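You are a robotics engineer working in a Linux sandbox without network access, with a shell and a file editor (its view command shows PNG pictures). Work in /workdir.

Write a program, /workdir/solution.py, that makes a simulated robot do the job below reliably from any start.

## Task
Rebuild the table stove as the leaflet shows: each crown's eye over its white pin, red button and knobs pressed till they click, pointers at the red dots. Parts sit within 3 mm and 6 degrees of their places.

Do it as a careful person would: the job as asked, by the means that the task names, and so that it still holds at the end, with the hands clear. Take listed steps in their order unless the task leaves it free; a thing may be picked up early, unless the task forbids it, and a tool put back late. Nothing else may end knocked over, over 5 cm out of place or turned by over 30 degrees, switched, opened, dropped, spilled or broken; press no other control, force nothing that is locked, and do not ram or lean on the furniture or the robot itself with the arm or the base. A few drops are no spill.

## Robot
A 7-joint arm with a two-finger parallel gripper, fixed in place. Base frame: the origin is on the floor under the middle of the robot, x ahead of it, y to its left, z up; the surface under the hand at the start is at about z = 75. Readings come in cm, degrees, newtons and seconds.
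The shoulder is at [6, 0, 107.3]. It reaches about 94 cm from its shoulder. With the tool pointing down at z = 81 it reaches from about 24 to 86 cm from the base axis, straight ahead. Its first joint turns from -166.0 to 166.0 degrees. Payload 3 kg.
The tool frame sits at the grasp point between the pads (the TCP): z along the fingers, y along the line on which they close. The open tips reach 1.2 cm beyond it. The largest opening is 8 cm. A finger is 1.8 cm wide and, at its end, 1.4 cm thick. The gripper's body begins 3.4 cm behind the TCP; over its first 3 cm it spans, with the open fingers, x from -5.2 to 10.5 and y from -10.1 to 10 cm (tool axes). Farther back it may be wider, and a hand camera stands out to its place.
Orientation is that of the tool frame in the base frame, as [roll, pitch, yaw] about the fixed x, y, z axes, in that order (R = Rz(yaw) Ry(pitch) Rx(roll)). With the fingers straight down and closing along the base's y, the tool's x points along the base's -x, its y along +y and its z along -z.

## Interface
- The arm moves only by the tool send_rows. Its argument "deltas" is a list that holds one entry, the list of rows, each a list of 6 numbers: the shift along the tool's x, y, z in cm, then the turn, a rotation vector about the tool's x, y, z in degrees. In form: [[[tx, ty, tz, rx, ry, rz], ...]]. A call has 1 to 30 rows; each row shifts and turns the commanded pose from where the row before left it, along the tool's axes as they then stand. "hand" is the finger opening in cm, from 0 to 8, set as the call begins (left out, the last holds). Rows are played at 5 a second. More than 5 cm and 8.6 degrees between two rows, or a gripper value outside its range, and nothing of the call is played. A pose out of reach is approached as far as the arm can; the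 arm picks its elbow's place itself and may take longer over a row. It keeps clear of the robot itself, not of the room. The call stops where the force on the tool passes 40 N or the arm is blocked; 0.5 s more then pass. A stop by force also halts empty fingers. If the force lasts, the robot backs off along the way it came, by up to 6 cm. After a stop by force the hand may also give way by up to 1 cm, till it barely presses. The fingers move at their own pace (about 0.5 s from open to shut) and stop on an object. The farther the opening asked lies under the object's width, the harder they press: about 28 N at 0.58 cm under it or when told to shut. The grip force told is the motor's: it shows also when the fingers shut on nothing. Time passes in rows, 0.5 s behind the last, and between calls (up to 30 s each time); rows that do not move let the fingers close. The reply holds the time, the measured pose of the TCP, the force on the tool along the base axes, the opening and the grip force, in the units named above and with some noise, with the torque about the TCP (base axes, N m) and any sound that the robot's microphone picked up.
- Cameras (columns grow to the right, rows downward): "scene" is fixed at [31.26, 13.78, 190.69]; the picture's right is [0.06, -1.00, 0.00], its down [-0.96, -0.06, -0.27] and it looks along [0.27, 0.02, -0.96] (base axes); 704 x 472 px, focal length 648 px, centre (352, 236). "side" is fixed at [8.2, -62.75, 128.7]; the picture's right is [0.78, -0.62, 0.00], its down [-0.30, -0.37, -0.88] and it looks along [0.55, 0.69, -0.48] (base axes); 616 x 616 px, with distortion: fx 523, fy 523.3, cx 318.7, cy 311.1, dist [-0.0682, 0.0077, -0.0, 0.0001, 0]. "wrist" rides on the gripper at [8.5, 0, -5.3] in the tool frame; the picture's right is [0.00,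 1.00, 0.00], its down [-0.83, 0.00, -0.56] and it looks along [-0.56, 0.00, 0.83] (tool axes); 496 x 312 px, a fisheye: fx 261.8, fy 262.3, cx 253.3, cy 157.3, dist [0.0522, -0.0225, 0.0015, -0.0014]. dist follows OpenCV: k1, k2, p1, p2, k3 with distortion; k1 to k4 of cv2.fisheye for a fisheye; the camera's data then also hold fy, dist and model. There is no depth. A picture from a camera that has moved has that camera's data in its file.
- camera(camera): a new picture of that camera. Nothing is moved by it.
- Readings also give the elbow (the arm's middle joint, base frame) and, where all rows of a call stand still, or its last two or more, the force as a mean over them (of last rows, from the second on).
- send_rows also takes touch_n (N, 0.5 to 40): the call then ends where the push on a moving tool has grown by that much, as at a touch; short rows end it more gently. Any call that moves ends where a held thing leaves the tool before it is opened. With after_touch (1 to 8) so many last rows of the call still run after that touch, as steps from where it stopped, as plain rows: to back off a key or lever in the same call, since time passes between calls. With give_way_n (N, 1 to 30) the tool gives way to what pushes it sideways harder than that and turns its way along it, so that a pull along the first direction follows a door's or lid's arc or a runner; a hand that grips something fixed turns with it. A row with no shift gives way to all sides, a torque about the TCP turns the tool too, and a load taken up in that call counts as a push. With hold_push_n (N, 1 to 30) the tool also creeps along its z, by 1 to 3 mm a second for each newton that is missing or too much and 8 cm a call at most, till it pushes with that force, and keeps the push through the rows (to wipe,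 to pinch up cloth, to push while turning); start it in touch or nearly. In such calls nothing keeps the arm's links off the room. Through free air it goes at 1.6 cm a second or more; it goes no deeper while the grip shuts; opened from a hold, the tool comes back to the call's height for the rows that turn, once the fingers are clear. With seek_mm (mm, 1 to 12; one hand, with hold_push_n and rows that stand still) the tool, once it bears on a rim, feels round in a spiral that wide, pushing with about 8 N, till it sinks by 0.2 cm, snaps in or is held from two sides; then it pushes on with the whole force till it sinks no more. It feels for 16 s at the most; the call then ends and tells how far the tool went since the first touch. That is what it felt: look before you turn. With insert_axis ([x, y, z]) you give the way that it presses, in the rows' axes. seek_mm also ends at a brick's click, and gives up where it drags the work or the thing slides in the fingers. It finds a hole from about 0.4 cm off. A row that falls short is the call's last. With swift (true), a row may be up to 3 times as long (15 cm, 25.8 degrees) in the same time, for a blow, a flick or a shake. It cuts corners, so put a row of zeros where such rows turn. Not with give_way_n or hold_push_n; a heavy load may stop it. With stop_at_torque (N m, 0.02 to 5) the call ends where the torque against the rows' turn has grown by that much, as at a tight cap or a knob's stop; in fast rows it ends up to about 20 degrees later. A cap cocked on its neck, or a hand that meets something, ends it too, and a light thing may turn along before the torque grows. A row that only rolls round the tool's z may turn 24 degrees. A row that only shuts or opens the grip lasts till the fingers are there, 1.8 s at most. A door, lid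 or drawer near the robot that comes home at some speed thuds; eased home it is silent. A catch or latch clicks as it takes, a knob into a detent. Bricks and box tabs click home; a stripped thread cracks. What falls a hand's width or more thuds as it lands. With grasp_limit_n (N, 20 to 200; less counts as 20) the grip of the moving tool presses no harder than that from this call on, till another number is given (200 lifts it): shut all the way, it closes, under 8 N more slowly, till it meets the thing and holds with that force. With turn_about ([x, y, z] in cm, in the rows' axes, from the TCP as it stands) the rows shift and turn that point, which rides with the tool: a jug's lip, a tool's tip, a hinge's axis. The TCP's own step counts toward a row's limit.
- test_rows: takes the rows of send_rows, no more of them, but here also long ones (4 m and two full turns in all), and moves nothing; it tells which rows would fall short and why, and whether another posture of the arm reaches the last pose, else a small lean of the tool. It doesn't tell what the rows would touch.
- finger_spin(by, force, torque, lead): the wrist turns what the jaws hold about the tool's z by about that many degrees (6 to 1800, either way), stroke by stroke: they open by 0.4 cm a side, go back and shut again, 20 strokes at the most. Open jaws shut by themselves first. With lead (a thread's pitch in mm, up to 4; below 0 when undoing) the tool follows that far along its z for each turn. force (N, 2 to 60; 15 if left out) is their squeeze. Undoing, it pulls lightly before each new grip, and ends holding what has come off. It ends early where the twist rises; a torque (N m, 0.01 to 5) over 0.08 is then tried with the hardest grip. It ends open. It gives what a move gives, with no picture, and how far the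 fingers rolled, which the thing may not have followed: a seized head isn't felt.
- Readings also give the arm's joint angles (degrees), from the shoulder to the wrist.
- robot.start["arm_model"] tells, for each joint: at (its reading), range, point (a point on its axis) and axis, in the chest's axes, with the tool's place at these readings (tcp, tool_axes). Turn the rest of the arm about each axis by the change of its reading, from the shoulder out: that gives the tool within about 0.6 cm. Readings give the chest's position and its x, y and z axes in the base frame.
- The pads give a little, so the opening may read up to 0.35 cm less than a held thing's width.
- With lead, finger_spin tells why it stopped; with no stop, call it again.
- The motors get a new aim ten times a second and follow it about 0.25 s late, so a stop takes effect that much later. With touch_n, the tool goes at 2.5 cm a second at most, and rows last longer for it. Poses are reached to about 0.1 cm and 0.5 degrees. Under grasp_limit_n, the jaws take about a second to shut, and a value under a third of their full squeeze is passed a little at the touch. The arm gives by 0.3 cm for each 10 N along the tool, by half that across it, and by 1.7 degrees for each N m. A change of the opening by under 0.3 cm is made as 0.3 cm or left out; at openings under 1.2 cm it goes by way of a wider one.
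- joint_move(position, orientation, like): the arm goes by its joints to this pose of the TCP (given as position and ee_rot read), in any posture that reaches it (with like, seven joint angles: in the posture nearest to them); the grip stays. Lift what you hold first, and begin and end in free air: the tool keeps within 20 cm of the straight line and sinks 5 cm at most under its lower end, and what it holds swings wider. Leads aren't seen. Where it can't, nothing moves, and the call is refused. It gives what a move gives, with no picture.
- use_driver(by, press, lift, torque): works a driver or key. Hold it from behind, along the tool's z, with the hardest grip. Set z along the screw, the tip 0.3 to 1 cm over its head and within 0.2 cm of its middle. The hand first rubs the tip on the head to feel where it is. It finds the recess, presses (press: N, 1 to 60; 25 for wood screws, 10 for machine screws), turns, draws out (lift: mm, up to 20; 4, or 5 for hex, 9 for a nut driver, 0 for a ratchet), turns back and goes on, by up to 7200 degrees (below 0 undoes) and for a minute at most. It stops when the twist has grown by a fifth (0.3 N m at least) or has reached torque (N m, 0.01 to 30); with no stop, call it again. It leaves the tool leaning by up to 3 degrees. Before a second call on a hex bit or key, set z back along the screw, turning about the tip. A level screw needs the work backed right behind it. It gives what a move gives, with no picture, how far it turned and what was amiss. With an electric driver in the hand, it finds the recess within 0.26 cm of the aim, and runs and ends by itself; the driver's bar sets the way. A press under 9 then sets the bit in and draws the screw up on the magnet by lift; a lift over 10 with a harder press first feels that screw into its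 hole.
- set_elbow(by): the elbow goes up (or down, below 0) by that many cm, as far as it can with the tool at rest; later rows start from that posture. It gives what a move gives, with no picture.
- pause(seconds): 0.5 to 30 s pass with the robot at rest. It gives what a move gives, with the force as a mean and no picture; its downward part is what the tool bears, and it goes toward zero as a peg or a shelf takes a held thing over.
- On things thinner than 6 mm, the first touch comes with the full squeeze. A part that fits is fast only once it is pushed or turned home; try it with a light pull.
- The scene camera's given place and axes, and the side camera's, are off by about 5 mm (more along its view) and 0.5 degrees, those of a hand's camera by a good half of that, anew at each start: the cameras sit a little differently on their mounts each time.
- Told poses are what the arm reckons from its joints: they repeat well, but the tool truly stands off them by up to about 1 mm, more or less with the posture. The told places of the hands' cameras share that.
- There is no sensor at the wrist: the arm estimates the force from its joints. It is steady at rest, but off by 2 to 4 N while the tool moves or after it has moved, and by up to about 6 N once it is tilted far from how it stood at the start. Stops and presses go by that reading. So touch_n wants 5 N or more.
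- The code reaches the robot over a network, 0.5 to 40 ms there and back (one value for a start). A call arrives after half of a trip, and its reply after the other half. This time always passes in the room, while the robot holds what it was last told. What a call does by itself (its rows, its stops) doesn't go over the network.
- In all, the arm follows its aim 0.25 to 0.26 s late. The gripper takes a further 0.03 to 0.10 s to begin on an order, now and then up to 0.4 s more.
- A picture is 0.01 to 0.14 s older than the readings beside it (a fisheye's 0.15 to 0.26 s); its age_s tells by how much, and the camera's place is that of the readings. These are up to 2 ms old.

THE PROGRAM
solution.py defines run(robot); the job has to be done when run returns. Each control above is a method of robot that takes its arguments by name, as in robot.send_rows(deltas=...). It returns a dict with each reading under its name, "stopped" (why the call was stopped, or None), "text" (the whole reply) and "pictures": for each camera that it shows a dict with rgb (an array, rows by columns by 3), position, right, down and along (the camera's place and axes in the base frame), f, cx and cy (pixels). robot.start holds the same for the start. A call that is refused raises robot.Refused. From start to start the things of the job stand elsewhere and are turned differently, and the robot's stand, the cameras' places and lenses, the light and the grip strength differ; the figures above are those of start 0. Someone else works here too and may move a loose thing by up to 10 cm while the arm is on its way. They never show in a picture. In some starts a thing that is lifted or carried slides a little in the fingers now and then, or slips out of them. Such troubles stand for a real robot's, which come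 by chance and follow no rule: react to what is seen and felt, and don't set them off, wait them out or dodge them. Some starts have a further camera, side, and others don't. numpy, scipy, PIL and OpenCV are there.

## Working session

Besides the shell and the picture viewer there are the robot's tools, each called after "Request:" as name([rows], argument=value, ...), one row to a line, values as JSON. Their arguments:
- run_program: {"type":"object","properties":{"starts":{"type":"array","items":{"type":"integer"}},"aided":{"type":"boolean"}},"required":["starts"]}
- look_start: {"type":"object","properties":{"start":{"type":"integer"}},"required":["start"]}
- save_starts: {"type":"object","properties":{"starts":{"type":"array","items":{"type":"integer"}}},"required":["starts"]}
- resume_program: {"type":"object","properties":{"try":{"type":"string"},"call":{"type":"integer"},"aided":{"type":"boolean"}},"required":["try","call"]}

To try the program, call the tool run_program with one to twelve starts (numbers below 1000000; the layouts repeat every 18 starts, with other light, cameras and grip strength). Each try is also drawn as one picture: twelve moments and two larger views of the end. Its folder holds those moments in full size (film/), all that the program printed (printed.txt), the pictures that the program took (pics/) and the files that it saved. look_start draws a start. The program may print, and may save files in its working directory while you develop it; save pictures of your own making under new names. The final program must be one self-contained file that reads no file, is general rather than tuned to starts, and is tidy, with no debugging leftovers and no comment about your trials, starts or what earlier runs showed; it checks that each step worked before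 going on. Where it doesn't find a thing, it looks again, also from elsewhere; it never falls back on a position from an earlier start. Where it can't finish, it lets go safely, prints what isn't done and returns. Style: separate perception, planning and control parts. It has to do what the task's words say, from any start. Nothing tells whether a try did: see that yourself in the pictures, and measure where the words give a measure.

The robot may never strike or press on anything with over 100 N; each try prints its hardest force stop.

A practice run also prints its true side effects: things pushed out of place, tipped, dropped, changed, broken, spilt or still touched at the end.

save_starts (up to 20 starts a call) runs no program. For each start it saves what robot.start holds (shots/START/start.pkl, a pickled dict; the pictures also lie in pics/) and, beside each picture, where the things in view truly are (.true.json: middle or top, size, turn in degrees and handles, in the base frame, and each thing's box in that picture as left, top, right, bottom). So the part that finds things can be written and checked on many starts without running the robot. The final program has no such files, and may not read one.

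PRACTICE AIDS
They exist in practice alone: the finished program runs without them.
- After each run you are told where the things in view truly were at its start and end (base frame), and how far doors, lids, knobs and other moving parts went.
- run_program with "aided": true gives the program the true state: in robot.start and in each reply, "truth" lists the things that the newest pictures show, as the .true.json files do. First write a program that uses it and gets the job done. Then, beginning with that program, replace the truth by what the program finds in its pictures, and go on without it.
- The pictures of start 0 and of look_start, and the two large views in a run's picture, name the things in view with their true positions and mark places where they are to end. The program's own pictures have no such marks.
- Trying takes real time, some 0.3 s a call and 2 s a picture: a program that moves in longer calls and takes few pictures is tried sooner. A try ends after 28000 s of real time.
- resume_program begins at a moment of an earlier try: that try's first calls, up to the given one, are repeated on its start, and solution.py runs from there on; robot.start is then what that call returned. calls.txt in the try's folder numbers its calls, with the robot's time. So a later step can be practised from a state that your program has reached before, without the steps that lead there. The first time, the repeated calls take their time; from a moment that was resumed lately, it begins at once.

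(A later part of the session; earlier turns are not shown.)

```bash
cd /workdir; cat src/d_perception.py
```

```text
# ============================================================================
# Perception: what is known of the workplace, and finding its things
# ============================================================================

BOUNDS = np.array([(-58, -43), (58, 32)])  # the corners of the table's usable top, in the board's frame
FAINT, CREDIBLE, CONVINCING = 0.23, 0.42, 0.56


class Part:
    """A part of the stove: its seat in the stove's frame and where it was last seen."""

    def __init__(self, name, kind, seat):
        self.name, self.kind, self.seat = name, kind, seat
        self.pose, self.seated = None, False

    @property
    def middle(self):
        return carry(self.pose, self.kind.middle)

    def overlaps(self, kind, point):
        """Whether this part is where the middle of a part of that kind is seen."""
        return (self.pose is not None and self.kind.wide == kind.wide and (self.kind is kind or not self.seated)
                and np.linalg.norm((self.middle - point)[:2]) < min(kind.radius, 4) + 0.5)


class Workplace:
    def __init__(self):
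        self.stove = self.board = self.leaflet = None
        self.parts = [Part(*step) for step in LEAFLET_STEPS]

    def move_stove(self, T):
        for part in self.parts:
            if part.seated:
                part.pose = T @ inverse(self.stove) @ part.pose
        self.stove = T

    def note(self, part, T):
        """Put a part down as seen at T, where no other loose part can be."""
        for other in self.parts:
            if not other.seated and other.overlaps(part.kind, carry(T, part.kind.middle)):
                other.pose = None
        part.pose = T

    def ground(self, points):
        """Height of the surface under each point: the table, the board or the stove's top."""
        on_board, on_stove = (carry(inverse(T), points) for T in (self.board, self.stove))
        level = TABLE_LEVEL + BOARD_HEIGHT * (np.abs(on_board[..., :2]) < BOARD_HALF).all(-1)
        top = points[..., 2] - on_stove[..., 2] / self.stove[2, 2]
        return np.where((np.abs(on_stove[..., :2]) < STOVE_HALF).all(-1), top, level)

    def on_stove(self, point):
        return self.ground(point) > TABLE_LEVEL + 2 * BOARD_HEIGHT

    def flat_on_ground(self, T):
        """The pose nearest to T that stands flat on the surface under it."""
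        slope = self.stove if self.on_stove(T[:3, 3]) else np.eye(4)
        return pose((*T[:2, 3], self.ground(T[:3, 3])), slope[:3, :3]) @ turn("z", yaw_of(inverse(slope) @ T))

    def onto_ground(self, view, pixel, height):
        """Where the line of sight through a pixel first comes to `height` over the ground."""
        levels = np.arange(TABLE_LEVEL + 9, TABLE_LEVEL - 0.2, -0.1) + height
        ray = view.at_level(pixel, levels[:, None])
        return ray[np.argmax(levels <= self.ground(ray) + height)]

    def part_bodies(self, *without):
        """The (model, pose) of each part whose place is known."""
        return [(p.kind.model, p.pose) for p in self.parts if p not in without and p.pose is not None]

    def seated_bodies(self, without=None):
        return [(p.kind.model, p.pose) for p in self.parts if p is not without and p.seated]

    def seated_solids(self):
        """The solids of the seated parts, in the stove's frame."""
        return [solid.moved(p.seat) for p in self.parts if p.seated for solid in p.kind.model.solids]

    def fixed_bodies(self, without=None):
        return [(STOVE_BODY, self.stove), (FITTINGS, self.stove), *self.seated_bodies(without)]

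    def bodies(self, *without):
        return [(STOVE_BODY, self.stove), (FITTINGS, self.stove), *self.part_bodies(*without)]

    def neighbours(self, part):
        """The loose parts close to a part, the nearest first."""
        apart = {p: gap(p.pose, part.pose)[0] - p.kind.radius - part.kind.radius
                 for p in self.parts if p is not part and p.pose is not None and not p.seated}
        return sorted((p for p in apart if apart[p] < 9), key=apart.get)

    def in_the_way(self, part):
        """The parts that have to come off the stove before this one goes on, the topmost first."""
        later = self.parts[self.parts.index(part) + 1:]
        return [p for p in later[::-1] if (np.allclose(p.seat[:2, 3], part.seat[:2, 3]) if p.seated else
                                           p.pose is not None and self.on_stove(p.middle))]

    def spots(self, spacing):
        """A grid of points over the table."""
        xs, ys = (low + (high - low) * spread(high - low, spacing) for low, high in BOUNDS.T)
        return carry(self.board, [(x, y, 0) for x in xs for y in ys])

    def on_table(self, point, margin=0.0):
        place = carry(inverse(self.board), point)[:2]
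        return bool((place > BOUNDS[0] - margin).all() and (place < BOUNDS[1] + margin).all())

    def take_stock(self, view):
        """Find the loose parts in a picture of the whole table; the clearest sighting of a thing names it."""
        loose = [p for p in self.parts if not p.seated]
        kinds = list(dict.fromkeys(p.kind for p in loose))
        for part in loose:
            part.pose = None
        seen = [(found, kind) for kind in kinds for found in sightings(kind, view, self)]
        for found, kind in sorted(seen, key=lambda entry: -entry[0].score):
            free = [p for p in loose if p.kind is kind and p.pose is None]
            point = carry(found.pose, kind.middle)
            if free and found.score > FAINT and not any(p.overlaps(kind, point) for p in self.parts):
                free[0].pose = found.pose
        for a, b in itertools.combinations(loose, 2):
            if a.kind is b.kind and a.pose is not None and b.pose is not None:
                if (a.middle - b.middle) @ (self.stove @ (a.seat - b.seat))[:3, 3] < 0:
                    a.pose, b.pose = b.pose, a.pose

    def candidates(self, part, view):
        """Points in a picture that are worth a close look when a part is missing, the best first."""
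        kind, others = part.kind, [p for p in self.parts if p.seated or p.kind is not part.kind]
        rated = [(f.score, carry(f.pose, kind.middle)) for f in sightings(kind, view, self, 8) if f.score > FAINT]
        known = [(FITTINGS, self.stove), *((p.kind.model, p.pose) for p in others if p.pose is not None)]
        rated += [(CONVINCING, point) for point in patches(kind, view, self, known)]
        points = [point for _, point in sorted(rated, key=lambda entry: -entry[0])
                  if not any(p.overlaps(kind, point) and p.kind is kind for p in others)]
        return distinct(points, 2.0)


def distinct(points, apart):
    kept = []
    for point in points:
        if all(np.linalg.norm(point - other) > apart for other in kept):
            kept.append(point)
    return kept


# ---- the stove, the board and the leaflet ---------------------------------------

def find_stove(view, seated=()):
    """Search a whole picture for the stove with the solids of its seated parts."""
    middle = view.at_level(view.centre, TABLE_LEVEL + BOARD_HEIGHT + STOVE_HEIGHT)
    guesses = [pose(middle) @ turn("z", yaw) for yaw in range(0, 360, 6)]
    span = 0.4 * np.linalg.norm(middle - view.eye)
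    sketch, fittings = (Model([*model.solids, *seated]) for model in (STOVE_SKETCH, FITTINGS))
    rough = best_fits(sketch, guesses, [view], span, leeway(3, 3, 2, 2, 2, 10), 4, reaches=COARSE)[0]
    return fit(fittings, rough.pose, [view], leeway(1, 1, 1, 2, 2, 3))


def find_board(view, stove):
    """The board near the stove; its y axis points away from the robot."""
    view = view.behind([(STOVE_BODY, stove)])
    guesses = [shift(*stove[:2, 3], TABLE_LEVEL + BOARD_HEIGHT) @ turn("z", yaw) for yaw in range(0, 180, 3)]
    found = best_fits(BOARD, guesses, [view], 28, leeway(3, 3, 0.01, 0.002, 0.002, 10), 4, reaches=COARSE)[0]
    facing_away = found.pose[:2, 1] @ found.pose[:2, 3] > 0
    return found if facing_away else found._replace(pose=found.pose @ turn("z", 180))


def leaflet_stand(board):
    """The place right behind the board."""
    return board @ shift(0, BOARD_HALF[1] + 1.5, -BOARD_HEIGHT)


def find_leaflet(view, board):
    guesses = [leaflet_stand(board) @ turn("z", yaw) for yaw in range(-30, 31, 5)]
    return best_fits(LEAFLET, guesses, [view], 12, leeway(3, 3, 0.01, 0.2, 0.002, 10), 3, reaches=COARSE)[0]


def calibrate(views, stove):
    """Fit the stove and the wrist camera's true place on its mount to views from all round."""
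    correction = np.eye(4)
    slack = np.r_[leeway(2, 2, 2, 3, 3, 3), leeway(0.2, 0.2, 0.2, 0.3, 0.3, 0.3)]
    for reach in (7, 6, 5, 4, 3, 2.5, 2, 2, 1.5):
        normal, pull = np.diag(slack ** -2.0), np.r_[np.zeros(6), -untwist(correction) / slack[6:] ** 2]
        for view in views:
            view.place(view.told @ correction)
            outline = Outline(FITTINGS, stove, view).search(stove, reach)
            misses = outline.misses(stove)
            slopes = np.c_[outline.slopes(stove, np.eye(4)), -outline.slopes(stove, inverse(stove) @ view.frame)]
            weighted = slopes.T * outline.weights(misses, reach)
            normal, pull = normal + weighted @ slopes, pull + weighted @ misses
        step = np.linalg.solve(normal, pull)
        stove, correction = stove @ twist(step[:6]), correction @ twist(step[6:])
    for view in views:
        view.place(view.told @ correction)
    return stove, correction


# ---- colour -----------------------------------------------------------------------

def hue_share(hue, points, views):
    hits = [hit for view in views for hit in hue(*view.pick(view.rgb, points[view.sees(points)]).T)]
    return np.mean(hits) if hits else 0.0


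def colouring(kind, T, views):
    """From 0 to 1: how well a part at this pose shows its colour."""
    return min(1.0, 2 * hue_share(kind.hue, carry(T, kind.cloud[::1 + len(kind.cloud) // 250]), views))


def isolation(kind, T, view):
    """From 0 to 1: a bright part stands out from its surroundings, unlike a patch of cloth."""
    if kind.hue is is_neutral:
        return 1.0
    halo = carry(T, kind.middle) + tube(kind.radius + 1.2, kind.radius + 2.5, 0, 0.1).skin(1.2)
    return (1 - hue_share(kind.hue, halo, [view])) ** 3


def silhouette(bodies, view):
    """The pixels that the bodies cover."""
    mask = np.zeros(view.rgb.shape[:2], np.uint8)
    for model, T in bodies:
        pixels = view.project(carry(T, cloud_of(model, 0.35)))
        columns, rows = np.round(pixels[view.contains(pixels, 0)]).astype(int).T
        mask[rows, columns] = 1
    return cv2.dilate(mask, view.brush(0.8)) > 0


def in_the_open(point, view, workplace):
    return workplace.on_table(point) and view.behind([(LEAFLET, workplace.leaflet)]).sees(point[None])[0]


def patches(kind, view, workplace, known):
    """Points where a picture shows a patch of a small part's colour and size that no known body explains."""
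    if kind.wide:
        return []
    mask = kind.hue(*view.rgb.transpose(2, 0, 1)) & ~silhouette(known, view)
    if kind.hue is is_neutral:
        grey = view.rgb.mean(2).astype(np.uint8)
        mask &= grey < 0.72 * cv2.medianBlur(grey, min(len(view.brush(12)), 255))
    mask = cv2.morphologyEx(mask.astype(np.uint8), cv2.MORPH_OPEN, view.brush(0.9))
    _, _, stats, centres = cv2.connectedComponentsWithStats(mask)
    points = []
    for area, centre in zip(stats[1:, cv2.CC_STAT_AREA], centres[1:]):
        point = workplace.onto_ground(view, centre, kind.middle[2])
        if (0.25 < area * view.pixel_size(point) ** 2 / (np.pi * kind.radius ** 2) < 2.5
                and in_the_open(point, view, workplace) and isolation(kind, pose(point), view) > 0.4):
            points.append(point)
    return points


# ---- the parts ----------------------------------------------------------------------

def leaned(degrees, count):
    """Rotations that lean a thing by the given angle in `count` directions."""
    return [turn("z", a) @ turn("x", degrees) @ turn("z", -a) for a in np.arange(count) * 360 / count]


def levelled(T):
    """A round part's pose, turned about its own axis so that its y axis is level."""
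    return T @ turn("z", math.degrees(math.atan2(T[2, 1], T[2, 0])))


def standing_guesses(kind, point, ground):
    """Upright poses at a point; wide parts may hang over an edge."""
    around = point + kind.radius * 0.8 * np.array([T[:3, 0] for T in QUARTERS])
    level = np.median(np.r_[ground(around), ground(point)])
    leans = [np.eye(4), *leaned(6, 6), *leaned(12, 8)] if kind.wide else [np.eye(4)]
    return [shift(*point[:2], level + kind.middle[2]) @ lean @ pose(-kind.middle) for lean in leans]


def tumbled_guesses(kind, point, ground):
    """Poses at a point that lean, lie or stand on their head; wide parts only lean."""
    guesses = []
    for degrees in range(0, 41, 8) if kind.wide else range(0, 181, 18):
        for lean in leaned(degrees, max(1, round(kind.radius ** 0.5 * 15 * math.sin(math.radians(degrees))))):
            T = lean @ pose(-kind.middle)
            guesses.append(shift(*point[:2], ground(point) - carry(T, kind.cloud)[:, 2].min()) @ T)
    return guesses


def marks_seen(kind, T, views):
    """From 0 to 1: how surely the marks that show a part's turn are where T puts them."""
    return rate(kind.marks, T, [view.behind([(kind.core, T)]) for view in views], 0.5) if kind.marks else 1.0


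def fit_turn(kind, T, views, slack, about, least=0.35):
    """Fit a part near T, trying every turn about its own axis; `about` stays where it is in space."""
    fits = [fit(kind.model, T, views, slack, about, least=least)]
    if not kind.marks:
        return fits[0]
    base, masked = fits[0].pose, [view.behind([(kind.core, fits[0].pose)]) for view in views]
    turns = [turn("z", yaw) for yaw in np.arange(0, kind.period, math.degrees(0.3 / kind.radius))]
    turns.sort(key=lambda R: -sum(match(kind.marks, base @ R, view, 0.25)[0].score for view in masked))
    fits += [fit(kind.model, base @ R, views, slack, inverse(R) @ about, least=least) for R in turns[:3]]
    return max(fits, key=lambda f: f.score + marks_seen(kind, f.pose, views) + 0.12 * (f is fits[0]))


def refit(kind, T, views, slack, about):
    """Fit a known part again; its turn is only doubted where its marks should show and don't."""
    found = fit(kind.model, T, views, slack, about, least=0.2)
    if (marks_seen(kind, found.pose, views) < FAINT
            and share_in_sight(kind.marks, found.pose, [view.behind([(kind.core, found.pose)]) for view in views]) > 0.6):
        turned = fit_turn(kind, T, views, slack, about, 0.2)
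        if marks_seen(kind, turned.pose, views) > CREDIBLE:
            return turned
    return found


def identify(kind, guesses, views, span, slack, keep=3, stride=1):
    """Fit a part near the guesses: first its round core, then its turn about its own axis."""
    if kind is KNOB:
        guesses = [T @ turn("z", yaw) for T in guesses for yaw in range(0, 180, 15 if len(guesses) < 9 else 30)]
    about = pose(kind.middle)
    fits = best_fits(kind.model if kind is KNOB else kind.core, guesses, views, span, slack, stride, keep, about=about)
    if kind.marks:
        fits = [fit_turn(kind, f.pose, views, slack, about) for f in fits[:1 + keep // 4]]
    return by_score(f._replace(score=f.score * colouring(kind, f.pose, views)) for f in fits)[0]


def likely_points(kind, view, workplace, count):
    """Where a picture is most like a kind of part, by its outline and its colour."""
    tile, peaks = 0.2 * view.focal[0], []
    for centre in itertools.product(*(size * spread(size, 0.9 * tile) for size in view.rgb.shape[1::-1])):
        spot = workplace.onto_ground(view, centre, 0.0)
        span = 0.55 * tile * view.pixel_size(spot)
        if workplace.on_table(spot, span):
            peaks += match(kind.core, pose(spot), view, span, peaks=8)
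    rated = []
    for T, score in by_score(peaks):
        point = workplace.onto_ground(view, view.project(carry(T, kind.middle)), kind.middle[2])
        if len(rated) < 40 and in_the_open(point, view, workplace):
            rated.append((score * (0.1 + colouring(kind, T, [view])) * isolation(kind, T, view), point))
    rated += [(0.6, point) for point in patches(kind, view, workplace, [(FITTINGS, workplace.stove)])]
    return distinct([point for _, point in sorted(rated, key=lambda entry: -entry[0])], 1 + kind.radius / 2)[:count]


def sightings(kind, view, workplace, count=7):
    """Fits of a kind of part at its likeliest places in one picture, the best first."""
    slack = leeway(1, 1, 0.2, 3, 3, 8) if kind.wide else leeway(1, 1, 0.02, 0.5, 0.5, 8)
    fits = [identify(kind, standing_guesses(kind, point, workplace.ground),
                     [view.behind(workplace.fixed_bodies())], 0.8, slack)
            for point in likely_points(kind, view, workplace, count)]
    return by_score(Fit(T, score * isolation(kind, T, view) * (0.7 if workplace.on_stove(T[:3, 3]) else 1.0))
                    for T, score in fits)


def find_near(part, point, views, workplace):
    """Fit a loose part to close views of a point: flat on the ground if they allow it, else as it lies."""
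    kind, ground, slack = part.kind, workplace.ground, leeway(1, 1, 0.5, 4, 4, 8)

    def unless_sunk(found):
        sunk = ground(carry(found.pose, kind.middle)) - carry(found.pose, kind.cloud)[:, 2].min()
        return found._replace(score=0.7 * found.score) if sunk > 0.4 and not kind.wide else found

    guesses = standing_guesses(kind, point, ground) + ([] if part.pose is None else [part.pose])
    found = identify(kind, guesses, views, 2.0, slack)
    flat = fit(kind.model, workplace.flat_on_ground(found.pose), views, leeway(0.5, 0.5, 0.05, 0.2, 0.2, 4))
    lies_flat = flat.score * colouring(kind, flat.pose, views) > 0.92 * found.score
    found = unless_sunk(found._replace(pose=flat.pose) if lies_flat else found)
    if found.score < CONVINCING or kind is BUTTON or not (lies_flat or kind.wide):
        tumbled = unless_sunk(identify(kind, tumbled_guesses(kind, point, ground), views, 3.5, slack, 8, 2))
        if tumbled.score > max(found.score + 0.05, CREDIBLE):
            found = tumbled
    return found if kind.marks else found._replace(pose=levelled(found.pose))


def find_in_hand(kind, tool, hold, view):
    """Fit a held part; `hold` is the tool's expected pose in the part's frame."""
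    slack = leeway(0.4, 0.1, 0.3, 4, 7, 4) if kind.wide else leeway(0.2, 0.03, 0.12, 0.7, 4, 1.5)

    def slid(slides, reaches):
        return [fit(kind.model, tool @ slide @ inverse(hold), [view], slack, hold, reaches, 0.2) for slide in slides]

    slides = [np.eye(4), shift(z=0.4), shift(0.4), shift(-0.4), turn("y", 10), turn("y", -10)]
    fits = slid(slides, FINE) + slid(slides, SWEEPING)
    if kind.wide:
        fits += slid((turn(axis, angle) for axis in "xz" for angle in (-10, -5, 5, 10)), SWEEPING)
    if by_score(fits)[0].score < CONVINCING:
        fits += slid((shift(x, 0, z) @ turn("y", angle) for x in (-0.6, 0, 0.6) for z in (0, 0.6)
                      for angle in (-24, -12, 0, 12, 24)), SWEEPING if kind.wide else FINE)
    best = max(fits, key=lambda f: f.score + 0.04 * (f is fits[0]))
    return best if kind.wide else refit(kind, best.pose, [view], slack, inverse(best.pose) @ tool)
```

```bash
cd /workdir; sed -n 48,112p src/b_models.py; cat src/e_planning.py
```

```text
def crown_solids(radius, spigot, hole, eye):
    profile = [(0, 0), (spigot, 0), (spigot, 0.9), (radius, 0.9), (radius, 1.3), (radius - 0.025, 2.1),
               (hole, 2.1), (hole, 1.3), (0, 1.3)]
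    return [Lathe(profile, creases=(6,)), tube(0.34, 0.66, 0.88, 1.3, frame=shift(y=eye), trust=2.0)]


def lid_solids(radius, spigot):
    profile = [(0, 0), (spigot, 0), (spigot, 0.7), (radius, 0.7), (radius, 1.39), (radius - 0.5, 1.48), (0, 1.5)]
    return [Lathe(profile)]


def support_solids():
    posts = [disc(0.345, 0, 4.62, frame=q @ shift(7.02), tone=-1) for q in QUARTERS]
    arms = [Box((3.65, -0.23, 3.95), (7, 0.23, 4.56), q, tone=-1) for q in QUARTERS]
    return [tube(6.75, 7.25, 1.7, 2.34, tone=-1), *posts, *arms]


def knob_solids():
    return [disc(1.8, 0, 0.8, tone=-1),
            Box((-0.6, -1.7, 0.8), (0.6, 1.7, 1.5), tone=-1, trust=0.3),
            Box((-0.55, -1.68, 1.5), (0.55, 1.68, 2.5), tone=-1),
            Box((-0.18, 0.3, 2.53), (0.18, 1.55, 2.55), tone=1, trust=3.0)]


def button_solids():
    profile = [(0.38, 0), (0.895, 0), (0.895, 1.62), (0.7, 1.8), (0, 1.8), (0, 1.0), (0.3, 1.0), (0.3, 0.1)]
    return [Lathe(profile, creases=(0,))]


def is_neutral(r, g, b):
    return np.abs(r - b) < 0.2 * (r + b) + 6


def is_brass(r, g, b):
    return (g - b > 0.36 * (g + b)) & (r - g < 0.27 * (r + g)) & (r > g)


def is_red(r, g, b):
    return r - g > 0.29 * (r + g)


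class Kind:
    """A kind of part: a round core, marks that show its turn, and after how many degrees these repeat."""

    def __init__(self, name, solids, hue, period=0):
        self.name, self.hue, self.period = name, hue, period
        self.model, self.core = Model(solids), Model(solids[:1])
        self.marks = Model(solids[1:]) if period else None
        self.cloud = self.model.skin(0.35)
        self.middle = self.core.centres[0]
        self.radius = np.hypot(*self.core.skin(1).T[:2]).max()
        self.wide = self.radius > 5


RING = Kind("drip ring", ring_solids(), is_neutral)
LARGE_CROWN = Kind("large crown", crown_solids(2.8, 1.47, 1.25, 3.3), is_brass, 360)
SMALL_CROWN = Kind("small crown", crown_solids(2.1, 1.07, 0.86, 2.6), is_brass, 360)
LARGE_LID = Kind("large lid", lid_solids(2.79, 1.15), is_neutral)
SMALL_LID = Kind("small lid", lid_solids(2.09, 0.77), is_neutral)
SUPPORT = Kind("pan support", support_solids(), is_neutral, 90)
KNOB = Kind("knob", knob_solids(), is_neutral, 360)
BUTTON = Kind("red button", button_solids(), is_red)

# ============================================================================
# Planning: postures, clearances, viewpoints, grasps and paths
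# ============================================================================

DOWN = pose(rotation=np.diag([-1.0, 1.0, -1.0]))
UPPER_ARM, FOREARM, FOREARM_KINK = 32.66, 39.28, 12.1
WRIST_BACK, WRIST_ASIDE, WRIST_RADIUS = 20.7, 8.8, 6.5
ROLL_LIMITS = (-209, 119)
TRAVEL_MARGIN = 1.5
ROW_SHIFT, ROW_TURN = 4.0, 8.0
CARRY_SHIFT, DESCENT_SHIFT = 2.5, 1.2  # shorter rows with a part in the hand, and on the way down


def penalty(value, limit, easy):
    """Nothing on the easy side, rising to 1 at the limit, and endless beyond it."""
    share = (value - easy) / (limit - easy)
    return math.inf if share > 1 else max(share, 0.0) ** 2


def lean_and_heading(tool):
    """Split the tool's orientation into a lean from the vertical and the heading of its camera."""
    axis = np.cross(-UP, tool[:3, 2])
    lean = unit(axis) * math.radians(angle_between(-UP, tool[:3, 2]))
    return lean, yaw_of(twist(np.r_[0, 0, 0, -lean]) @ tool @ DOWN)


class Posture:
    """The arm with its elbow up and the tool at a given pose."""

    def __init__(self, shoulder, tool):
        axis = tool[:3, 2]
        flange = tool[:3, 3] - WRIST_BACK * axis
        outward = unit((flange - shoulder) * [1, 1, 0])
        aside = outward
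        for _ in range(4):
            self.wrist = flange - WRIST_ASIDE * aside
            line = self.wrist - shoulder
            self.reach = np.linalg.norm(line)
            cosine = (self.reach ** 2 + FOREARM ** 2 - UPPER_ARM ** 2) / (2 * self.reach * FOREARM)
            pitch = math.asin(line[2] / self.reach) - math.acos(min(cosine, 1.0)) - math.radians(FOREARM_KINK)
            forearm = unit(line * [1, 1, 0]) * math.cos(pitch) + UP * math.sin(pitch)
            aside = unit(forearm - axis * (forearm @ axis))
        self.bend = angle_between(forearm, axis)
        self.swivel = angle_between(aside, outward - axis * (outward @ axis))
        roll = math.degrees(math.atan2(aside @ tool[:3, 1], -aside @ tool[:3, 0]))
        self.roll = wrap(roll - np.mean(ROLL_LIMITS)) + np.mean(ROLL_LIMITS)
        self.bearing = math.degrees(math.atan2(outward[1], outward[0]))
        self.cost = (penalty(self.reach, 70.7, 68.0) + penalty(self.reach, 28, 36)
                     + penalty(self.bend, 14, 30) + penalty(self.swivel, 60, 25)
                     + penalty(self.roll, ROLL_LIMITS[0] + 10, ROLL_LIMITS[0] + 35)
                     + penalty(self.roll, ROLL_LIMITS[1] - 10, ROLL_LIMITS[1] - 35))


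class Room:
    """What the hand has to keep clear of."""

    TABLE = Model([Box((-200, -200, -50), (200, 200, 0))])
    FENCE = Model([Box((-90, -25, -5), (-61, 60, 90)), Box((61, -25, -5), (90, 60, 90)),
                   Box((-90, 36, -5), (90, 60, 90))])

    def __init__(self, workplace, shoulder, *without):
        self.shoulder, self.board, self.stove = shoulder, workplace.board, workplace.stove
        self.bulky = [(self.TABLE, shift(z=TABLE_LEVEL)), (STOVE_BODY, self.stove), (BOARD, self.board),
                      (self.FENCE, self.board), (LEAFLET, workplace.leaflet)]
        things = [carry(T, cloud_of(model, 0.7 if model is STOVE_BODY else 0.35))
                  for model, T in workplace.bodies(*without)]
        self.things = np.vstack(things)
        self.top = self.things[:, 2].max()
        self.clouds = [*things, carry(workplace.leaflet, cloud_of(LEAFLET, 1.0))]
        self.extents = [(cloud.min(0), cloud.max(0)) for cloud in self.clouds]

    @staticmethod
    def cells(points):
        return tuple(np.clip(np.round(points[:, :2]).astype(int) + 120, 0, 240).T)

    def relief(self):
        """For each square centimetre, the height of the tallest thing near it."""
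        heights = np.full((241, 241), TABLE_LEVEL + 3.5, np.float32)
        np.maximum.at(heights, self.cells(self.things), self.things[:, 2])
        return cv2.dilate(heights, np.ones((7, 7)))

    def rise_needed(self, points):
        """How far the points have to go up to pass over what is under them."""
        return (self.relief[self.cells(points)] + TRAVEL_MARGIN - points[:, 2]).max()

    def clearances(self, model, T):
        """Distances, up to 1.5 cm, between a model at pose T and each thing near it."""
        points = carry(T, cloud_of(model, 3.0))
        found = [body.distance(carry(inverse(B), points), 1.5).min() for body, B in self.bulky]
        low, high, back = points.min(0) - 1.5, points.max(0) + 1.5, inverse(T)
        for cloud, (least, most) in zip(self.clouds, self.extents):
            if (least < high).all() and (most > low).all():
                near = cloud[((cloud > low) & (cloud < high)).all(1)]
                found.append(model.distance(carry(back, near), 1.5).min(initial=1.5))
        return found

    def arm_clearances(self, tool):
        wrist = Posture(self.shoulder, tool).wrist[None]
        return [*self.clearances(PALM, tool),
                *(body.distance(carry(inverse(B), wrist), 9)[0] - WRIST_RADIUS for body, B in self.bulky)]

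    def is_free(self, tool, opening, margin):
        return min(self.arm_clearances(tool) + self.clearances(fingers(round(opening, 1)), tool)) > margin

    def cost(self, tool, opening, least=0.1):
        """Grows as the hand gets near things; the fingers may come as near as `least`."""
        cost = sum(penalty(c, 0.25, 1.2) for c in self.arm_clearances(tool))
        if cost < math.inf:
            cost += sum(penalty(c, least, 0.7) for c in self.clearances(fingers(round(opening, 1)), tool)) / 2
        return cost


def backed_off(tool, distance):
    """The tool drawn back as steeply as it can without moving across its fingers."""
    across = tool[:3, 1]
    return pose(unit(UP - across * across[2]) * distance) @ tool


def viewpoints(room, mount, point, distance, tilts, heading):
    """Tool poses from which the wrist camera looks at a point from different sides, one for each tilt."""
    stove_back = inverse(room.stove)
    around = carry(stove_back, point + 2.0 * np.array([q[:3, 0] for q in QUARTERS]))
    aim = inverse(pose(carry(mount, (0, -1.0, distance))))
    chosen = []
    for wanted in tilts:
        options = []
        for azimuth, tilt in itertools.product(range(0, 360, 15), {wanted, wanted + 12, wanted + 24, wanted - 12}):
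            tool = pose(point) @ turn("z", azimuth) @ turn("y", -tilt) @ DOWN @ aim
            apart = min([abs(wrap(azimuth - other)) for other, _ in chosen], default=180)
            cost = (Posture(room.shoulder, tool).cost + abs(tilt - wanted) / 20
                    + 3 * penalty(apart, 0, 90) + abs(wrap(azimuth - heading)) / 400)
            if cost < math.inf:
                cost += 4 * STOVE_BODY.hides(around, carry(stove_back @ tool, mount[:3, 3])).mean()
                options.append((cost, azimuth, tool))
        for _, azimuth, tool in sorted(options, key=lambda option: option[0]):
            if room.is_free(tool, 8.0, 1.4):
                chosen.append((azimuth, tool))
                heading = azimuth
                break
    return [tool for _, tool in chosen]


class Grasp(NamedTuple):
    """The tool's pose in a part's frame, as the fingers close and once the part hangs in them."""
    take: np.ndarray
    hold: np.ndarray
    width: float
    opening: float
    cost: float


class Plan(NamedTuple):
    """A grasp, and the one of a part's twin poses that it is meant for."""
    grasp: Grasp
    source: np.ndarray


def pinch(frame, tip, tilt, width, gap_each_side, cost=0.0):
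    """Pads that close along the frame's y on its z axis, the middle of their tips at height `tip`."""
    tool = frame @ shift(z=tip) @ turn("y", tilt) @ DOWN @ shift(z=-1.2)
    return Grasp(tool, tool, width, width + 2 * gap_each_side, cost + (tilt / 30) ** 2)


def ring_grasps():
    """Pinches on the sloping wall; once lifted, the wall lies flat against the pads."""
    for flip, (lean, tip, cost) in itertools.product((0, 180), ((15, 0.8, 0.0), (7, 0.72, 0.3), (0, 0.7, 0.6))):
        take = shift(0, -5.55, tip) @ turn("x", lean) @ turn("z", flip) @ DOWN @ shift(z=-1.2)
        hold = shift(0, -5.89, 1.86) @ turn("x", 29) @ turn("z", flip) @ DOWN
        yield Grasp(take, hold, 0.15, 2.2, cost)


def support_grasps():
    """Pinches on the corner of a post and its arm, best with the camera over the support."""
    for flip, tilt in itertools.product((0, 180), range(-36, 37, 6)):
        corner = QUARTERS[0] @ shift(6.55 + 0.015 * tilt * (1 if flip else -1)) @ turn("z", flip)
        yield pinch(corner, 2.75 + abs(tilt) / 80, tilt, 0.68, 0.7, 1.0 if flip else 0.0)


def crown_grasps(kind):
    """Pinches across the crown, clear of its eye and best with the eye in the camera's sight."""
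    eye = Model(kind.model.solids[1:]).skin(0.3)
    for angle, tilt in itertools.product(range(0, 360, 5), range(-36, 37, 4)):
        grasp = pinch(turn("z", angle), 1.15, tilt, 2 * kind.radius, 0.4, 0.3 * (0 < angle < 180))
        clearance = fingers(grasp.width).distance(carry(inverse(grasp.take), eye), 1.0).min()
        if clearance > 0.15:
            yield grasp._replace(cost=grasp.cost + penalty(clearance, 0.15, 0.7))


def lid_grasps(kind):
    return (pinch(np.eye(4), 0.78, tilt, 2 * kind.radius, 0.5) for tilt in range(-28, 29, 4))


def knob_grasps():
    """Pinches on the bar: across it or, failing that, along it."""
    for angle, tilt in itertools.product(range(0, 360, 90), range(-30, 31, 6)):
        across = angle % 180 == 90
        yield pinch(turn("z", angle), 1.55, tilt, 1.2 if across else 3.4, 0.6, 0.0 if across else 2.0)


def button_grasps():
    """Pinches across the button; the slanted ones also take it when it lies on its side."""
    return (pinch(np.eye(4), 0.5 + abs(tilt) / 120, tilt, 1.8, 0.6) for tilt in range(-48, 49, 6))


def rim_grasps(kind):
    """Pinches across a small part from any side, for one that has tumbled; the nearer its top the better."""
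    core = kind.core.skin(0.35)
    heights = core[np.hypot(*core[:, :2].T) > kind.radius - 0.03, 2]
    waist = shift(z=(heights.min() + heights.max()) / 2)
    angles = range(0, 360, 10) if kind.marks else [0]
    for angle, tilt in itertools.product(angles, range(-180, 180, 6)):
        for aside, depth in ((0, 0.6), (0, 0.3), (0.45, 0.35), (-0.45, 0.35), (0.65, 0.2), (-0.65, 0.2)):
            tool = waist @ turn("z", angle) @ turn("y", tilt) @ DOWN @ shift(aside, 0, depth - 1.2)
            yield Grasp(tool, tool, 2 * kind.radius, 2 * kind.radius + 1.0, 4 + abs(tilt) / 6 + 2 * abs(aside) - depth)


def with_sidesteps(grasps):
    """The grasps, and the same with the pads moved sideways to get past something close by."""
    return [g._replace(take=g.take @ shift(x), hold=g.hold @ shift(x), cost=g.cost + 3 * abs(x))
            for g in grasps for x in (0, -0.35, 0.35)]


GRASPS = {RING: list(ring_grasps()), SUPPORT: list(support_grasps()),
          KNOB: with_sidesteps(knob_grasps()), BUTTON: with_sidesteps(button_grasps()),
          **{kind: list(crown_grasps(kind)) for kind in (LARGE_CROWN, SMALL_CROWN)},
          **{kind: with_sidesteps(lid_grasps(kind)) for kind in (LARGE_LID, SMALL_LID)}}


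def twins(kind, T):
    """The poses in which a part looks as it does at T."""
    return [T @ turn("z", angle) for angle in range(0, 360, kind.period or 10)]


def release_opening(grasp):
    return max(grasp.width + 0.9, 1.3)


def easiest(room, poses, grip, opening, bound=math.inf, least=0.1):
    """The cost of the easiest of a part's poses for a hand at `grip`, and that pose."""
    options = sorted(((Posture(room.shoulder, T @ grip).cost, T) for T in poses), key=lambda option: option[0])
    best = None
    for cost, T in options:
        if cost >= bound:
            break
        cost += room.cost(T @ grip, opening, least)
        if cost < bound:
            above = backed_off(T @ grip, 4.0)
            cost += room.cost(above, opening) + Posture(room.shoulder, above).cost
        if cost < bound:
            bound, best = cost, T
    return (math.inf, None) if best is None else (bound, best)


def plan_release(room, kind, targets, grasp, bound=math.inf):
    """The easiest of the target poses to let a part go in, and its cost."""
    least = -0.45 if kind is RING else 0.05
    return easiest(room, targets, grasp.hold, release_opening(grasp), bound, least)


def plan_grasp(room, part, targets=None, shunned=(), least=0.1):
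    """The easiest way to take a part and, if there are target poses, to bring it to one of them."""
    kind, bound, best = part.kind, math.inf, None
    tumbled = targets is None and not kind.wide and lean_of(part.pose) > 25
    sources = np.array(twins(kind, part.pose))
    for grasp in sorted([*GRASPS[kind], *(rim_grasps(kind) if tumbled else ())], key=lambda g: g.cost):
        if grasp.cost >= bound:
            break
        tools = sources @ grasp.take
        handy = (tools[:, 2, 2] < -0.5) & (np.abs(tools[:, 2, 1]) < (0.2 if tumbled else 0.7))
        poses = [T for T, tool in zip(sources[handy], tools[handy])
                 if not any(distance < 2 and angle < 12 for distance, angle in (gap(tool, s) for s in shunned))]
        cost, source = easiest(room, poses, grasp.take, grasp.opening, bound - grasp.cost, least)
        if source is not None and targets is not None:
            cost += plan_release(room, kind, targets, grasp, bound - grasp.cost - cost)[0]
        if cost < math.inf:
            bound, best = grasp.cost + cost, Plan(grasp, source)
    return best


def free_spots(workplace, room, part):
    """Level, empty places in easy reach where a part can be set down, the nearest first."""
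    rim = (part.kind.radius + 2) * np.array([T[:3, 0] for T in QUARTERS])
    spots = []
    for spot in workplace.spots(3.0):
        levels, on_board = workplace.ground(spot + rim), carry(inverse(workplace.board), spot)
        if (np.ptp(levels) < 0.1 and 40 < np.linalg.norm((spot - room.shoulder)[:2]) < 68
                and -30 < on_board[1] < 10 and abs(on_board[0]) < 45):
            space = np.linalg.norm(room.things[::7, :2] - spot[:2], axis=1).min() - part.kind.radius
            if space > 3:
                crowding = 4 * max(0.0, 10 - space)
                spots.append((crowding + np.linalg.norm(spot - part.middle), shift(*spot[:2], levels[0])))
    return [spot for _, spot in sorted(spots, key=lambda entry: entry[0])]


def plan_set_down(room, kind, grasp, spots):
    """The pose over one of the spots in which a held part is let go, as low and upright as can be."""
    ways = itertools.product(range(0, 121, 10), (0.0, 0.5, 2.0))
    for lean, drop in sorted(ways, key=lambda way: way[0] + 15 * way[1]):
        leans = [twist(np.r_[0, 0, 0, grasp.hold[:3, 1] * math.radians(angle)]) for angle in (lean, -lean)]
        tipped = min(leans, key=lambda T: (T @ grasp.hold)[2, 2]) @ pose(-kind.middle)
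        raised = shift(z=drop - carry(tipped, kind.cloud)[:, 2].min()) @ tipped
        for spot in spots:
            _, resting = plan_release(room, kind, [spot @ turn("z", yaw) @ raised for yaw in range(0, 360, 15)], grasp)
            if resting is not None:
                return resting
    return None


def straight(start, goal, step=ROW_SHIFT, step_turn=ROW_TURN):
    """Poses along a straight line, one for each row."""
    distance, angle = gap(start, goal)
    count = max(1, math.ceil(distance / step - 0.05), math.ceil(angle / step_turn - 0.05))
    return [blend(start, goal, (k + 1) / count) for k in range(count)]


def sweep(shoulder, start, roll, goal, step=ROW_SHIFT):
    """Poses from start to goal that turn the hand the way round that its last joint allows."""
    (lean0, heading0), (lean1, heading1) = lean_and_heading(start), lean_and_heading(goal)
    first, last = Posture(shoulder, start), Posture(shoulder, goal)
    wanted = wrap(last.bearing - first.bearing) - (last.roll - roll)
    swing = wanted + wrap(heading1 - heading0 - wanted)
    angle = abs(swing) + math.degrees(np.linalg.norm(lean1 - lean0))
    count = max(1, math.ceil(gap(start, goal)[0] / step), math.ceil(angle / ROW_TURN))
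    return [twist(np.r_[start[:3, 3] + s * (goal[:3, 3] - start[:3, 3]), lean0 + s * (lean1 - lean0)])
            @ turn("z", heading0 + s * swing) @ DOWN for s in np.arange(1, count + 1) / count]


def through(poses, step):
    """Poses along straight lines from each of the given ones to the next."""
    return [T for A, B in zip(poses, poses[1:]) for T in straight(A, B, step)]


def route(room, start, roll, goal, opening, load=None):
    """Legs that rise, cross over what is in the way and come down to the goal; None if there is no way.

    `load` holds the points of a held part in the tool's frame.  The empty hand crosses above
    everything; a part is carried slowly and no higher than it needs to be.
    """
    points = np.vstack([cloud_of(PALM, 3.0), cloud_of(fingers(round(opening, 1)), 3.0), *([] if load is None else [load])])
    step = ROW_SHIFT if load is None else CARRY_SHIFT
    direct, hub = [start, *sweep(room.shoulder, start, roll, goal, 0.9 * step)], carry(room.board, (0, -10, 0))
    bulge = np.sqrt(np.abs(np.sin(np.linspace(0, np.pi, len(direct)))))
    for extra, detour in itertools.product((0, 8), (0, 0.25, 0.5, 0.9)):
        path = [shift(*(detour * share * (hub - T[:3, 3])[:2])) @ T for T, share in zip(direct, bulge)]
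        levels = np.array([T[2, 3] + room.rise_needed(carry(T, points)) for T in path])
        if load is None:
            levels = np.maximum(levels, [room.top + TRAVEL_MARGIN - (points @ T[2, :3]).min() for T in path])
        levels = np.minimum(np.maximum.accumulate(levels), np.maximum.accumulate(levels[::-1])[::-1])
        levels = maximum_filter1d(levels, 3) + extra
        path = [shift(z=max(0.0, level - T[2, 3])) @ T for T, level in zip(path, levels)]
        if all(27 < Posture(room.shoulder, T).reach < 71.2 and room.is_free(T, opening, 0.8) for T in path[1:-1]):
            legs = [straight(start, path[0], step), through(path, step), straight(path[-1], goal, DESCENT_SHIFT)]
            return [leg for leg, begin in zip(legs, (start, path[0], path[-1])) if max(gap(begin, leg[-1])) > 0.3]
    return None


def drawn_in(bearing, roll=0.0):
    """A pose high and near to the robot, clear of everything on the table."""
    return turn("z", bearing) @ shift(44, 0, 112) @ turn("z", -roll) @ DOWN
```

```bash
cd /workdir; cat src/f_control.py; cat dev/tail.py; cat dev/ed.py
```

```text
# ============================================================================
# Control: moving, touching and gripping
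# ============================================================================

TOUCH_FORCE, SEEK_FORCE, PRESS_FORCE = 6.0, 10.0, 30.0
CLEAR_LEVEL = TABLE_LEVEL + 23
GIVE = 0.035  # cm by which the arm yields for each newton along the tool


class Setback(Exception):
    """A step did not go as planned."""


class Arm:
    def __init__(self, robot):
        self.robot, self.state = robot, robot.start
        chest = pose(robot.start["chest position"], np.array(robot.start["chest axes"]).T)
        self.shoulder = carry(chest, robot.start["arm_model"]["point"][1])
        self.opening, self.clicks = robot.start["grip_width"], 0

    @property
    def pose(self):
        return pose(self.state["position"], Rotation.from_euler("xyz", self.state["ee_rot"], degrees=True).as_matrix())

    @property
    def roll(self):
        return self.state["joint angles"][6]

    @property
    def elbow_drift(self):
        return abs(self.state["joint angles"][2])

    @property
    def heading(self):
        return lean_and_heading(self.pose)[1]

    @property
    def width(self):
        return self.state["grip_width"]

    @property
    def empty(self):
        """Whether the fingers have met."""
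        return self.width < 0.05

    def play(self, poses, **options):
        """Go through the poses, a row for each; False if the robot stopped on the way."""
        self.opening = options.get("hand", self.opening)
        steps = [untwist(inverse(A) @ B) for A, B in zip([self.pose, *poses], poses)]
        rows = [[*map(float, step[:3]), *map(math.degrees, step[3:])] for step in steps]
        for first in range(0, len(rows), 30):
            self.state = self.robot.send_rows(deltas=[rows[first:first + 30]], **options)
            self.clicks += any(word in str(self.state.get("heard")) for word in ("snap", "click"))
            if self.state["stopped"]:
                return False
        return True

    def follow(self, poses, **options):
        """Go through poses in free air."""
        if not self.play(poses, **options):
            raise Setback(f"the arm was stopped ({self.state['stopped']})")
        distance, angle = gap(self.pose, poses[-1])
        if distance > 1.0 or angle > 4:
            raise Setback("the arm fell short of its goal")

    def settle(self, goal, step=2.0):
        """Go to a pose in free air as exactly as the arm can."""
        self.follow(straight(self.pose, goal, step))
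        distance, angle = gap(self.pose, goal)
        if distance > 0.06 or angle > 0.3:
            self.follow([goal])

    def rise_to(self, level):
        """Go straight up as far towards a level as the arm gets."""
        if self.pose[2, 3] < level - 0.5:
            self.play(straight(self.pose, shift(z=level - self.pose[2, 3]) @ self.pose, CARRY_SHIFT))

    def draw_in(self, bearing):
        """Go by the joints to a pose near the robot, with the elbow straight over the arm."""
        roll = float(np.clip(self.roll, *np.add(ROLL_LIMITS, (30, -30))))
        goal = drawn_in(bearing, roll)
        self.rise_to(CLEAR_LEVEL)
        self.state = self.robot.joint_move(
            position=goal[:3, 3].tolist(), like=[bearing, -30, 0, 142, 0, 68, roll],
            orientation=Rotation.from_matrix(goal[:3, :3]).as_euler("xyz", degrees=True).tolist())
        if gap(self.pose, goal)[0] > 3:
            raise Setback("the arm could not be drawn in")

    def rest(self):
        """Stand still; returns the mean force on the tool."""
        self.play([self.pose] * 3)
        return np.array(self.state.get("mean force", self.state["force"]))

    def grip(self, opening):
        if opening != self.opening:
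            self.play([self.pose] * 4, hand=float(opening))

    def feel(self, way, step, force=TOUCH_FORCE):
        """Move by the vector `way` until something is touched; True if it was."""
        start = self.pose
        return not self.play(straight(start, pose(way) @ start, step), touch_n=force)

    def seek(self, direction):
        """Bear on a rim and feel round in a small spiral till the held part sinks in."""
        axis = self.pose[:3, :3].T @ direction
        self.play([self.pose] * 3, hold_push_n=SEEK_FORCE, seek_mm=3.0, insert_axis=axis.tolist())

    def press_until_click(self, direction, idle):
        """Push harder step by step till a click is heard or the force allowed is reached."""
        for _ in range(12):
            if self.clicks or (idle - self.state["force"]) @ direction > PRESS_FORCE:
                break
            self.play([pose(direction * 0.08 * k) @ self.pose for k in (1, 2)])

    def ease(self, direction, idle):
        """Take the push along a direction off the tool."""
        push = (idle - self.state["force"]) @ direction
        if push > 4:
            self.play([pose(-direction * GIVE * (push - 3)) @ self.pose])


class Cameras:
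    def __init__(self, robot, arm):
        self.robot, self.arm = robot, arm
        self.mount = inverse(arm.pose) @ View(robot.start["pictures"]["wrist"]).told
        self.corrections = {}

    def view(self, name):
        return View(self.robot.camera(camera=name)["pictures"][name], self.corrections.get(name))

    def wrist(self):
        """A wrist picture taken at rest, with the fingers masked out."""
        self.arm.rest()
        return self.view("wrist").behind([(finger_shadow(self.arm.width), self.arm.pose)])
# ---- development only ----
import pickle, time, sys, traceback
def _P(T): return None if T is None else f"({T[0,3]:.2f} {T[1,3]:.2f} {T[2,3]:.2f} yaw {yaw_of(T):.1f} lean {lean_of(T):.1f})"
def _U(T): u=untwist(T); return f"[{u[0]:.2f} {u[1]:.2f} {u[2]:.2f} | {np.degrees(u[3]):.1f} {np.degrees(u[4]):.1f} {np.degrees(u[5]):.1f}]"
class _Rec:
    def __init__(s,r): s.r=r; s.start=r.start; s.Refused=r.Refused; s.log=[('start',None,r.start)]; s.last=r.start
    def __getattr__(s,n):
        def call(**k):
            out=getattr(s.r,n)(**k); s.log.append((n,k,out))
            if n!='camera':
                s.last=out
                if out.get('stopped') or out.get('heard') or 'short' in out.get('text',''): _say('   !',str(out.get('stopped'))[:60],out.get('heard'),out['position'],out['force'],out['grip_width'], 'SHORT' if 'short' in out['text'] else '')
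            return out
        return call
_R=[None]; _LOG=[]
def _say(*a):
    line=f"#{len(_R[0].log)-1} t{_R[0].last['clock']:.0f} "+' '.join(map(str,a)); _LOG.append(line)
    if _VERBOSE: _print(line)
_VERBOSE=False; _print=print
def print(*a): _say('>>>',*a); _VERBOSE or _print(_LOG[-1])
def _wrap(owner,name,fmt):
    f=getattr(owner,name) if owner else globals()[name]
    def g(*a,**k):
        r=f(*a,**k)
        try: _say(name,fmt(r,*a))
        except Exception as e: _say(name,'fmt',repr(e))
        return r
    if owner: setattr(owner,name,g)
    else: globals()[name]=g
def _desc(T):
    p=Posture(np.array([6,0,107.3]),T); l,h=lean_and_heading(T); return f"head {h:.0f} lean {np.degrees(np.linalg.norm(l)):.0f} reach {p.reach:.1f} bend {p.bend:.0f} roll {p.roll:.0f}"
_wrap(None,'calibrate',lambda r,v,s:f"{len(v)} views stove {_P(r[0])} corr {_U(r[1])} rates {[round(float(rate(FITTINGS,r[0],[x])),2) for x in v]}")
_wrap(Workplace,'take_stock',lambda r,w,*a:'; '.join(f"{p.name} {_P(p.pose)}" for p in w.parts if not p.seated))
_wrap(Job,'examine',lambda r,j,p,pt:f"{p.name} at {np.round(pt,1)} -> {r} {_P(p.pose)}")
_wrap(None,'find_in_hand',lambda r,k,tool,hold,v:f"score {r.score:.2f} change {_U(inverse(hold)@inverse(r.pose)@tool)} width {_R[0].last['grip_width']}")
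_wrap(None,'plan_grasp',lambda r,room,p,*a:f"{p.name} "+(f"cost {r.grasp.cost:.1f} {_U(r.grasp.take@DOWN)} {_desc(r.source@r.grasp.take)}" if r else 'NONE'))
_wrap(None,'plan_set_down',lambda r,room,k,g,s:f"{_P(r)} {_desc(r@g.hold)}")
_wrap(Workplace,'candidates',lambda r,w,p,v:f"{p.name} {[np.round(x,1).tolist() for x in r]}")
_wrap(Job,'insert',lambda r,j,p:f"{p.name} {r} left {_U(inverse(j.over_seat(p,0))@j.arm.pose)} {_desc(j.arm.pose)} j7 {j.arm.roll}")
_wrap(Job,'sits_well',lambda r,j,p,v,l:f"{p.name} {r} {len(v)}v {_U(inverse(j.place.stove@p.seat)@p.pose)} sight {share_in_sight(p.kind.model,p.pose,[x.behind(j.place.bodies(p)) for x in v]):.2f}")
_wrap(Arm,'draw_in',lambda r,a,b:f"{b:.0f} {a.state['joint angles']}")
_wrap(Job,'advance',lambda r,j,p:f"==== {p.name} {p.seated}")
_wrap(Job,'inspect',lambda r,j:f"==== {[p.name for p in j.place.parts if not p.seated]}")
_wrap(None,'find_stove',lambda r,*a:f"{r.score:.2f} {_P(r.pose)}")
_fit0=fit; _id0=identify; _ft0=fit_turn
def fit(*a,**k):
    r=_fit0(*a,**k); c=sys._getframe(1).f_code.co_name
    if c in('find_near','track_stove','track_board','survey'): _say('  fit in',c,f"score {r.score:.2f} change {_U(inverse(a[1]@(a[4] if len(a)>4 else np.eye(4)))@r.pose@(a[4] if len(a)>4 else np.eye(4)))}")
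    return r
def fit_turn(*a,**k):
    r=_ft0(*a,**k); c=sys._getframe(1).f_code.co_name
    if c in('refit','sits_well') and a[0].marks: _say('  turn in',c,f"score {r.score:.2f} marks {marks_seen(a[0],r.pose,a[2]):.2f} change {_U(inverse(a[1])@r.pose)}")
    return r
_rf0=refit
def refit(*a,**k):
    r=_rf0(*a,**k)
    if sys._getframe(1).f_code.co_name=='approach': _say('  refit',f"score {r.score:.2f} marks {marks_seen(a[0],r.pose,a[2]):.2f} change {_U(inverse(a[1])@r.pose)}")
    return r
def identify(*a,**k):
    r=_id0(*a,**k)
    if sys._getframe(1).f_code.co_name=='find_near': _say('  identify',f"{len(a[2])} views score {r.score:.2f} marks {marks_seen(a[0],r.pose,a[2]):.2f} {_P(r.pose)}")
    return r
_run=run
def run(robot):
    _R[0]=_Rec(robot); t0=time.process_time()
    try: _run(_R[0])
    except Exception: _print(traceback.format_exc())
    finally:
        _say('cpu',round(time.process_time()-t0))
        open('log.txt','w').write('\n'.join(_LOG)+'\n')
        for n,k,o in _R[0].log:
            for p in o.get('pictures',{}).values(): p['rgb']=cv2.imencode('.png',np.asarray(p['rgb'],np.uint8))[1]
        pickle.dump(_R[0].log,open('rec.pkl','wb'))
def sub(f,a,b,n=1):
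    s=open(f).read(); assert s.count(a)>=1,(f,a); open(f,'w').write(s.replace(a,b) if n==0 else s.replace(a,b,n))
def between(f,a,b,new):
    s=open(f).read(); i=s.index(a); j=s.index(b,i) if b else len(s); open(f,'w').write(s[:i]+new+s[j:])
A,B,C,D,E,F,G=[f'/workdir/src/{x}.py' for x in ('a_geometry','b_models','c_camera','d_perception','e_planning','f_control','g_task')]
TAIL='/workdir/dev/tail.py'
```

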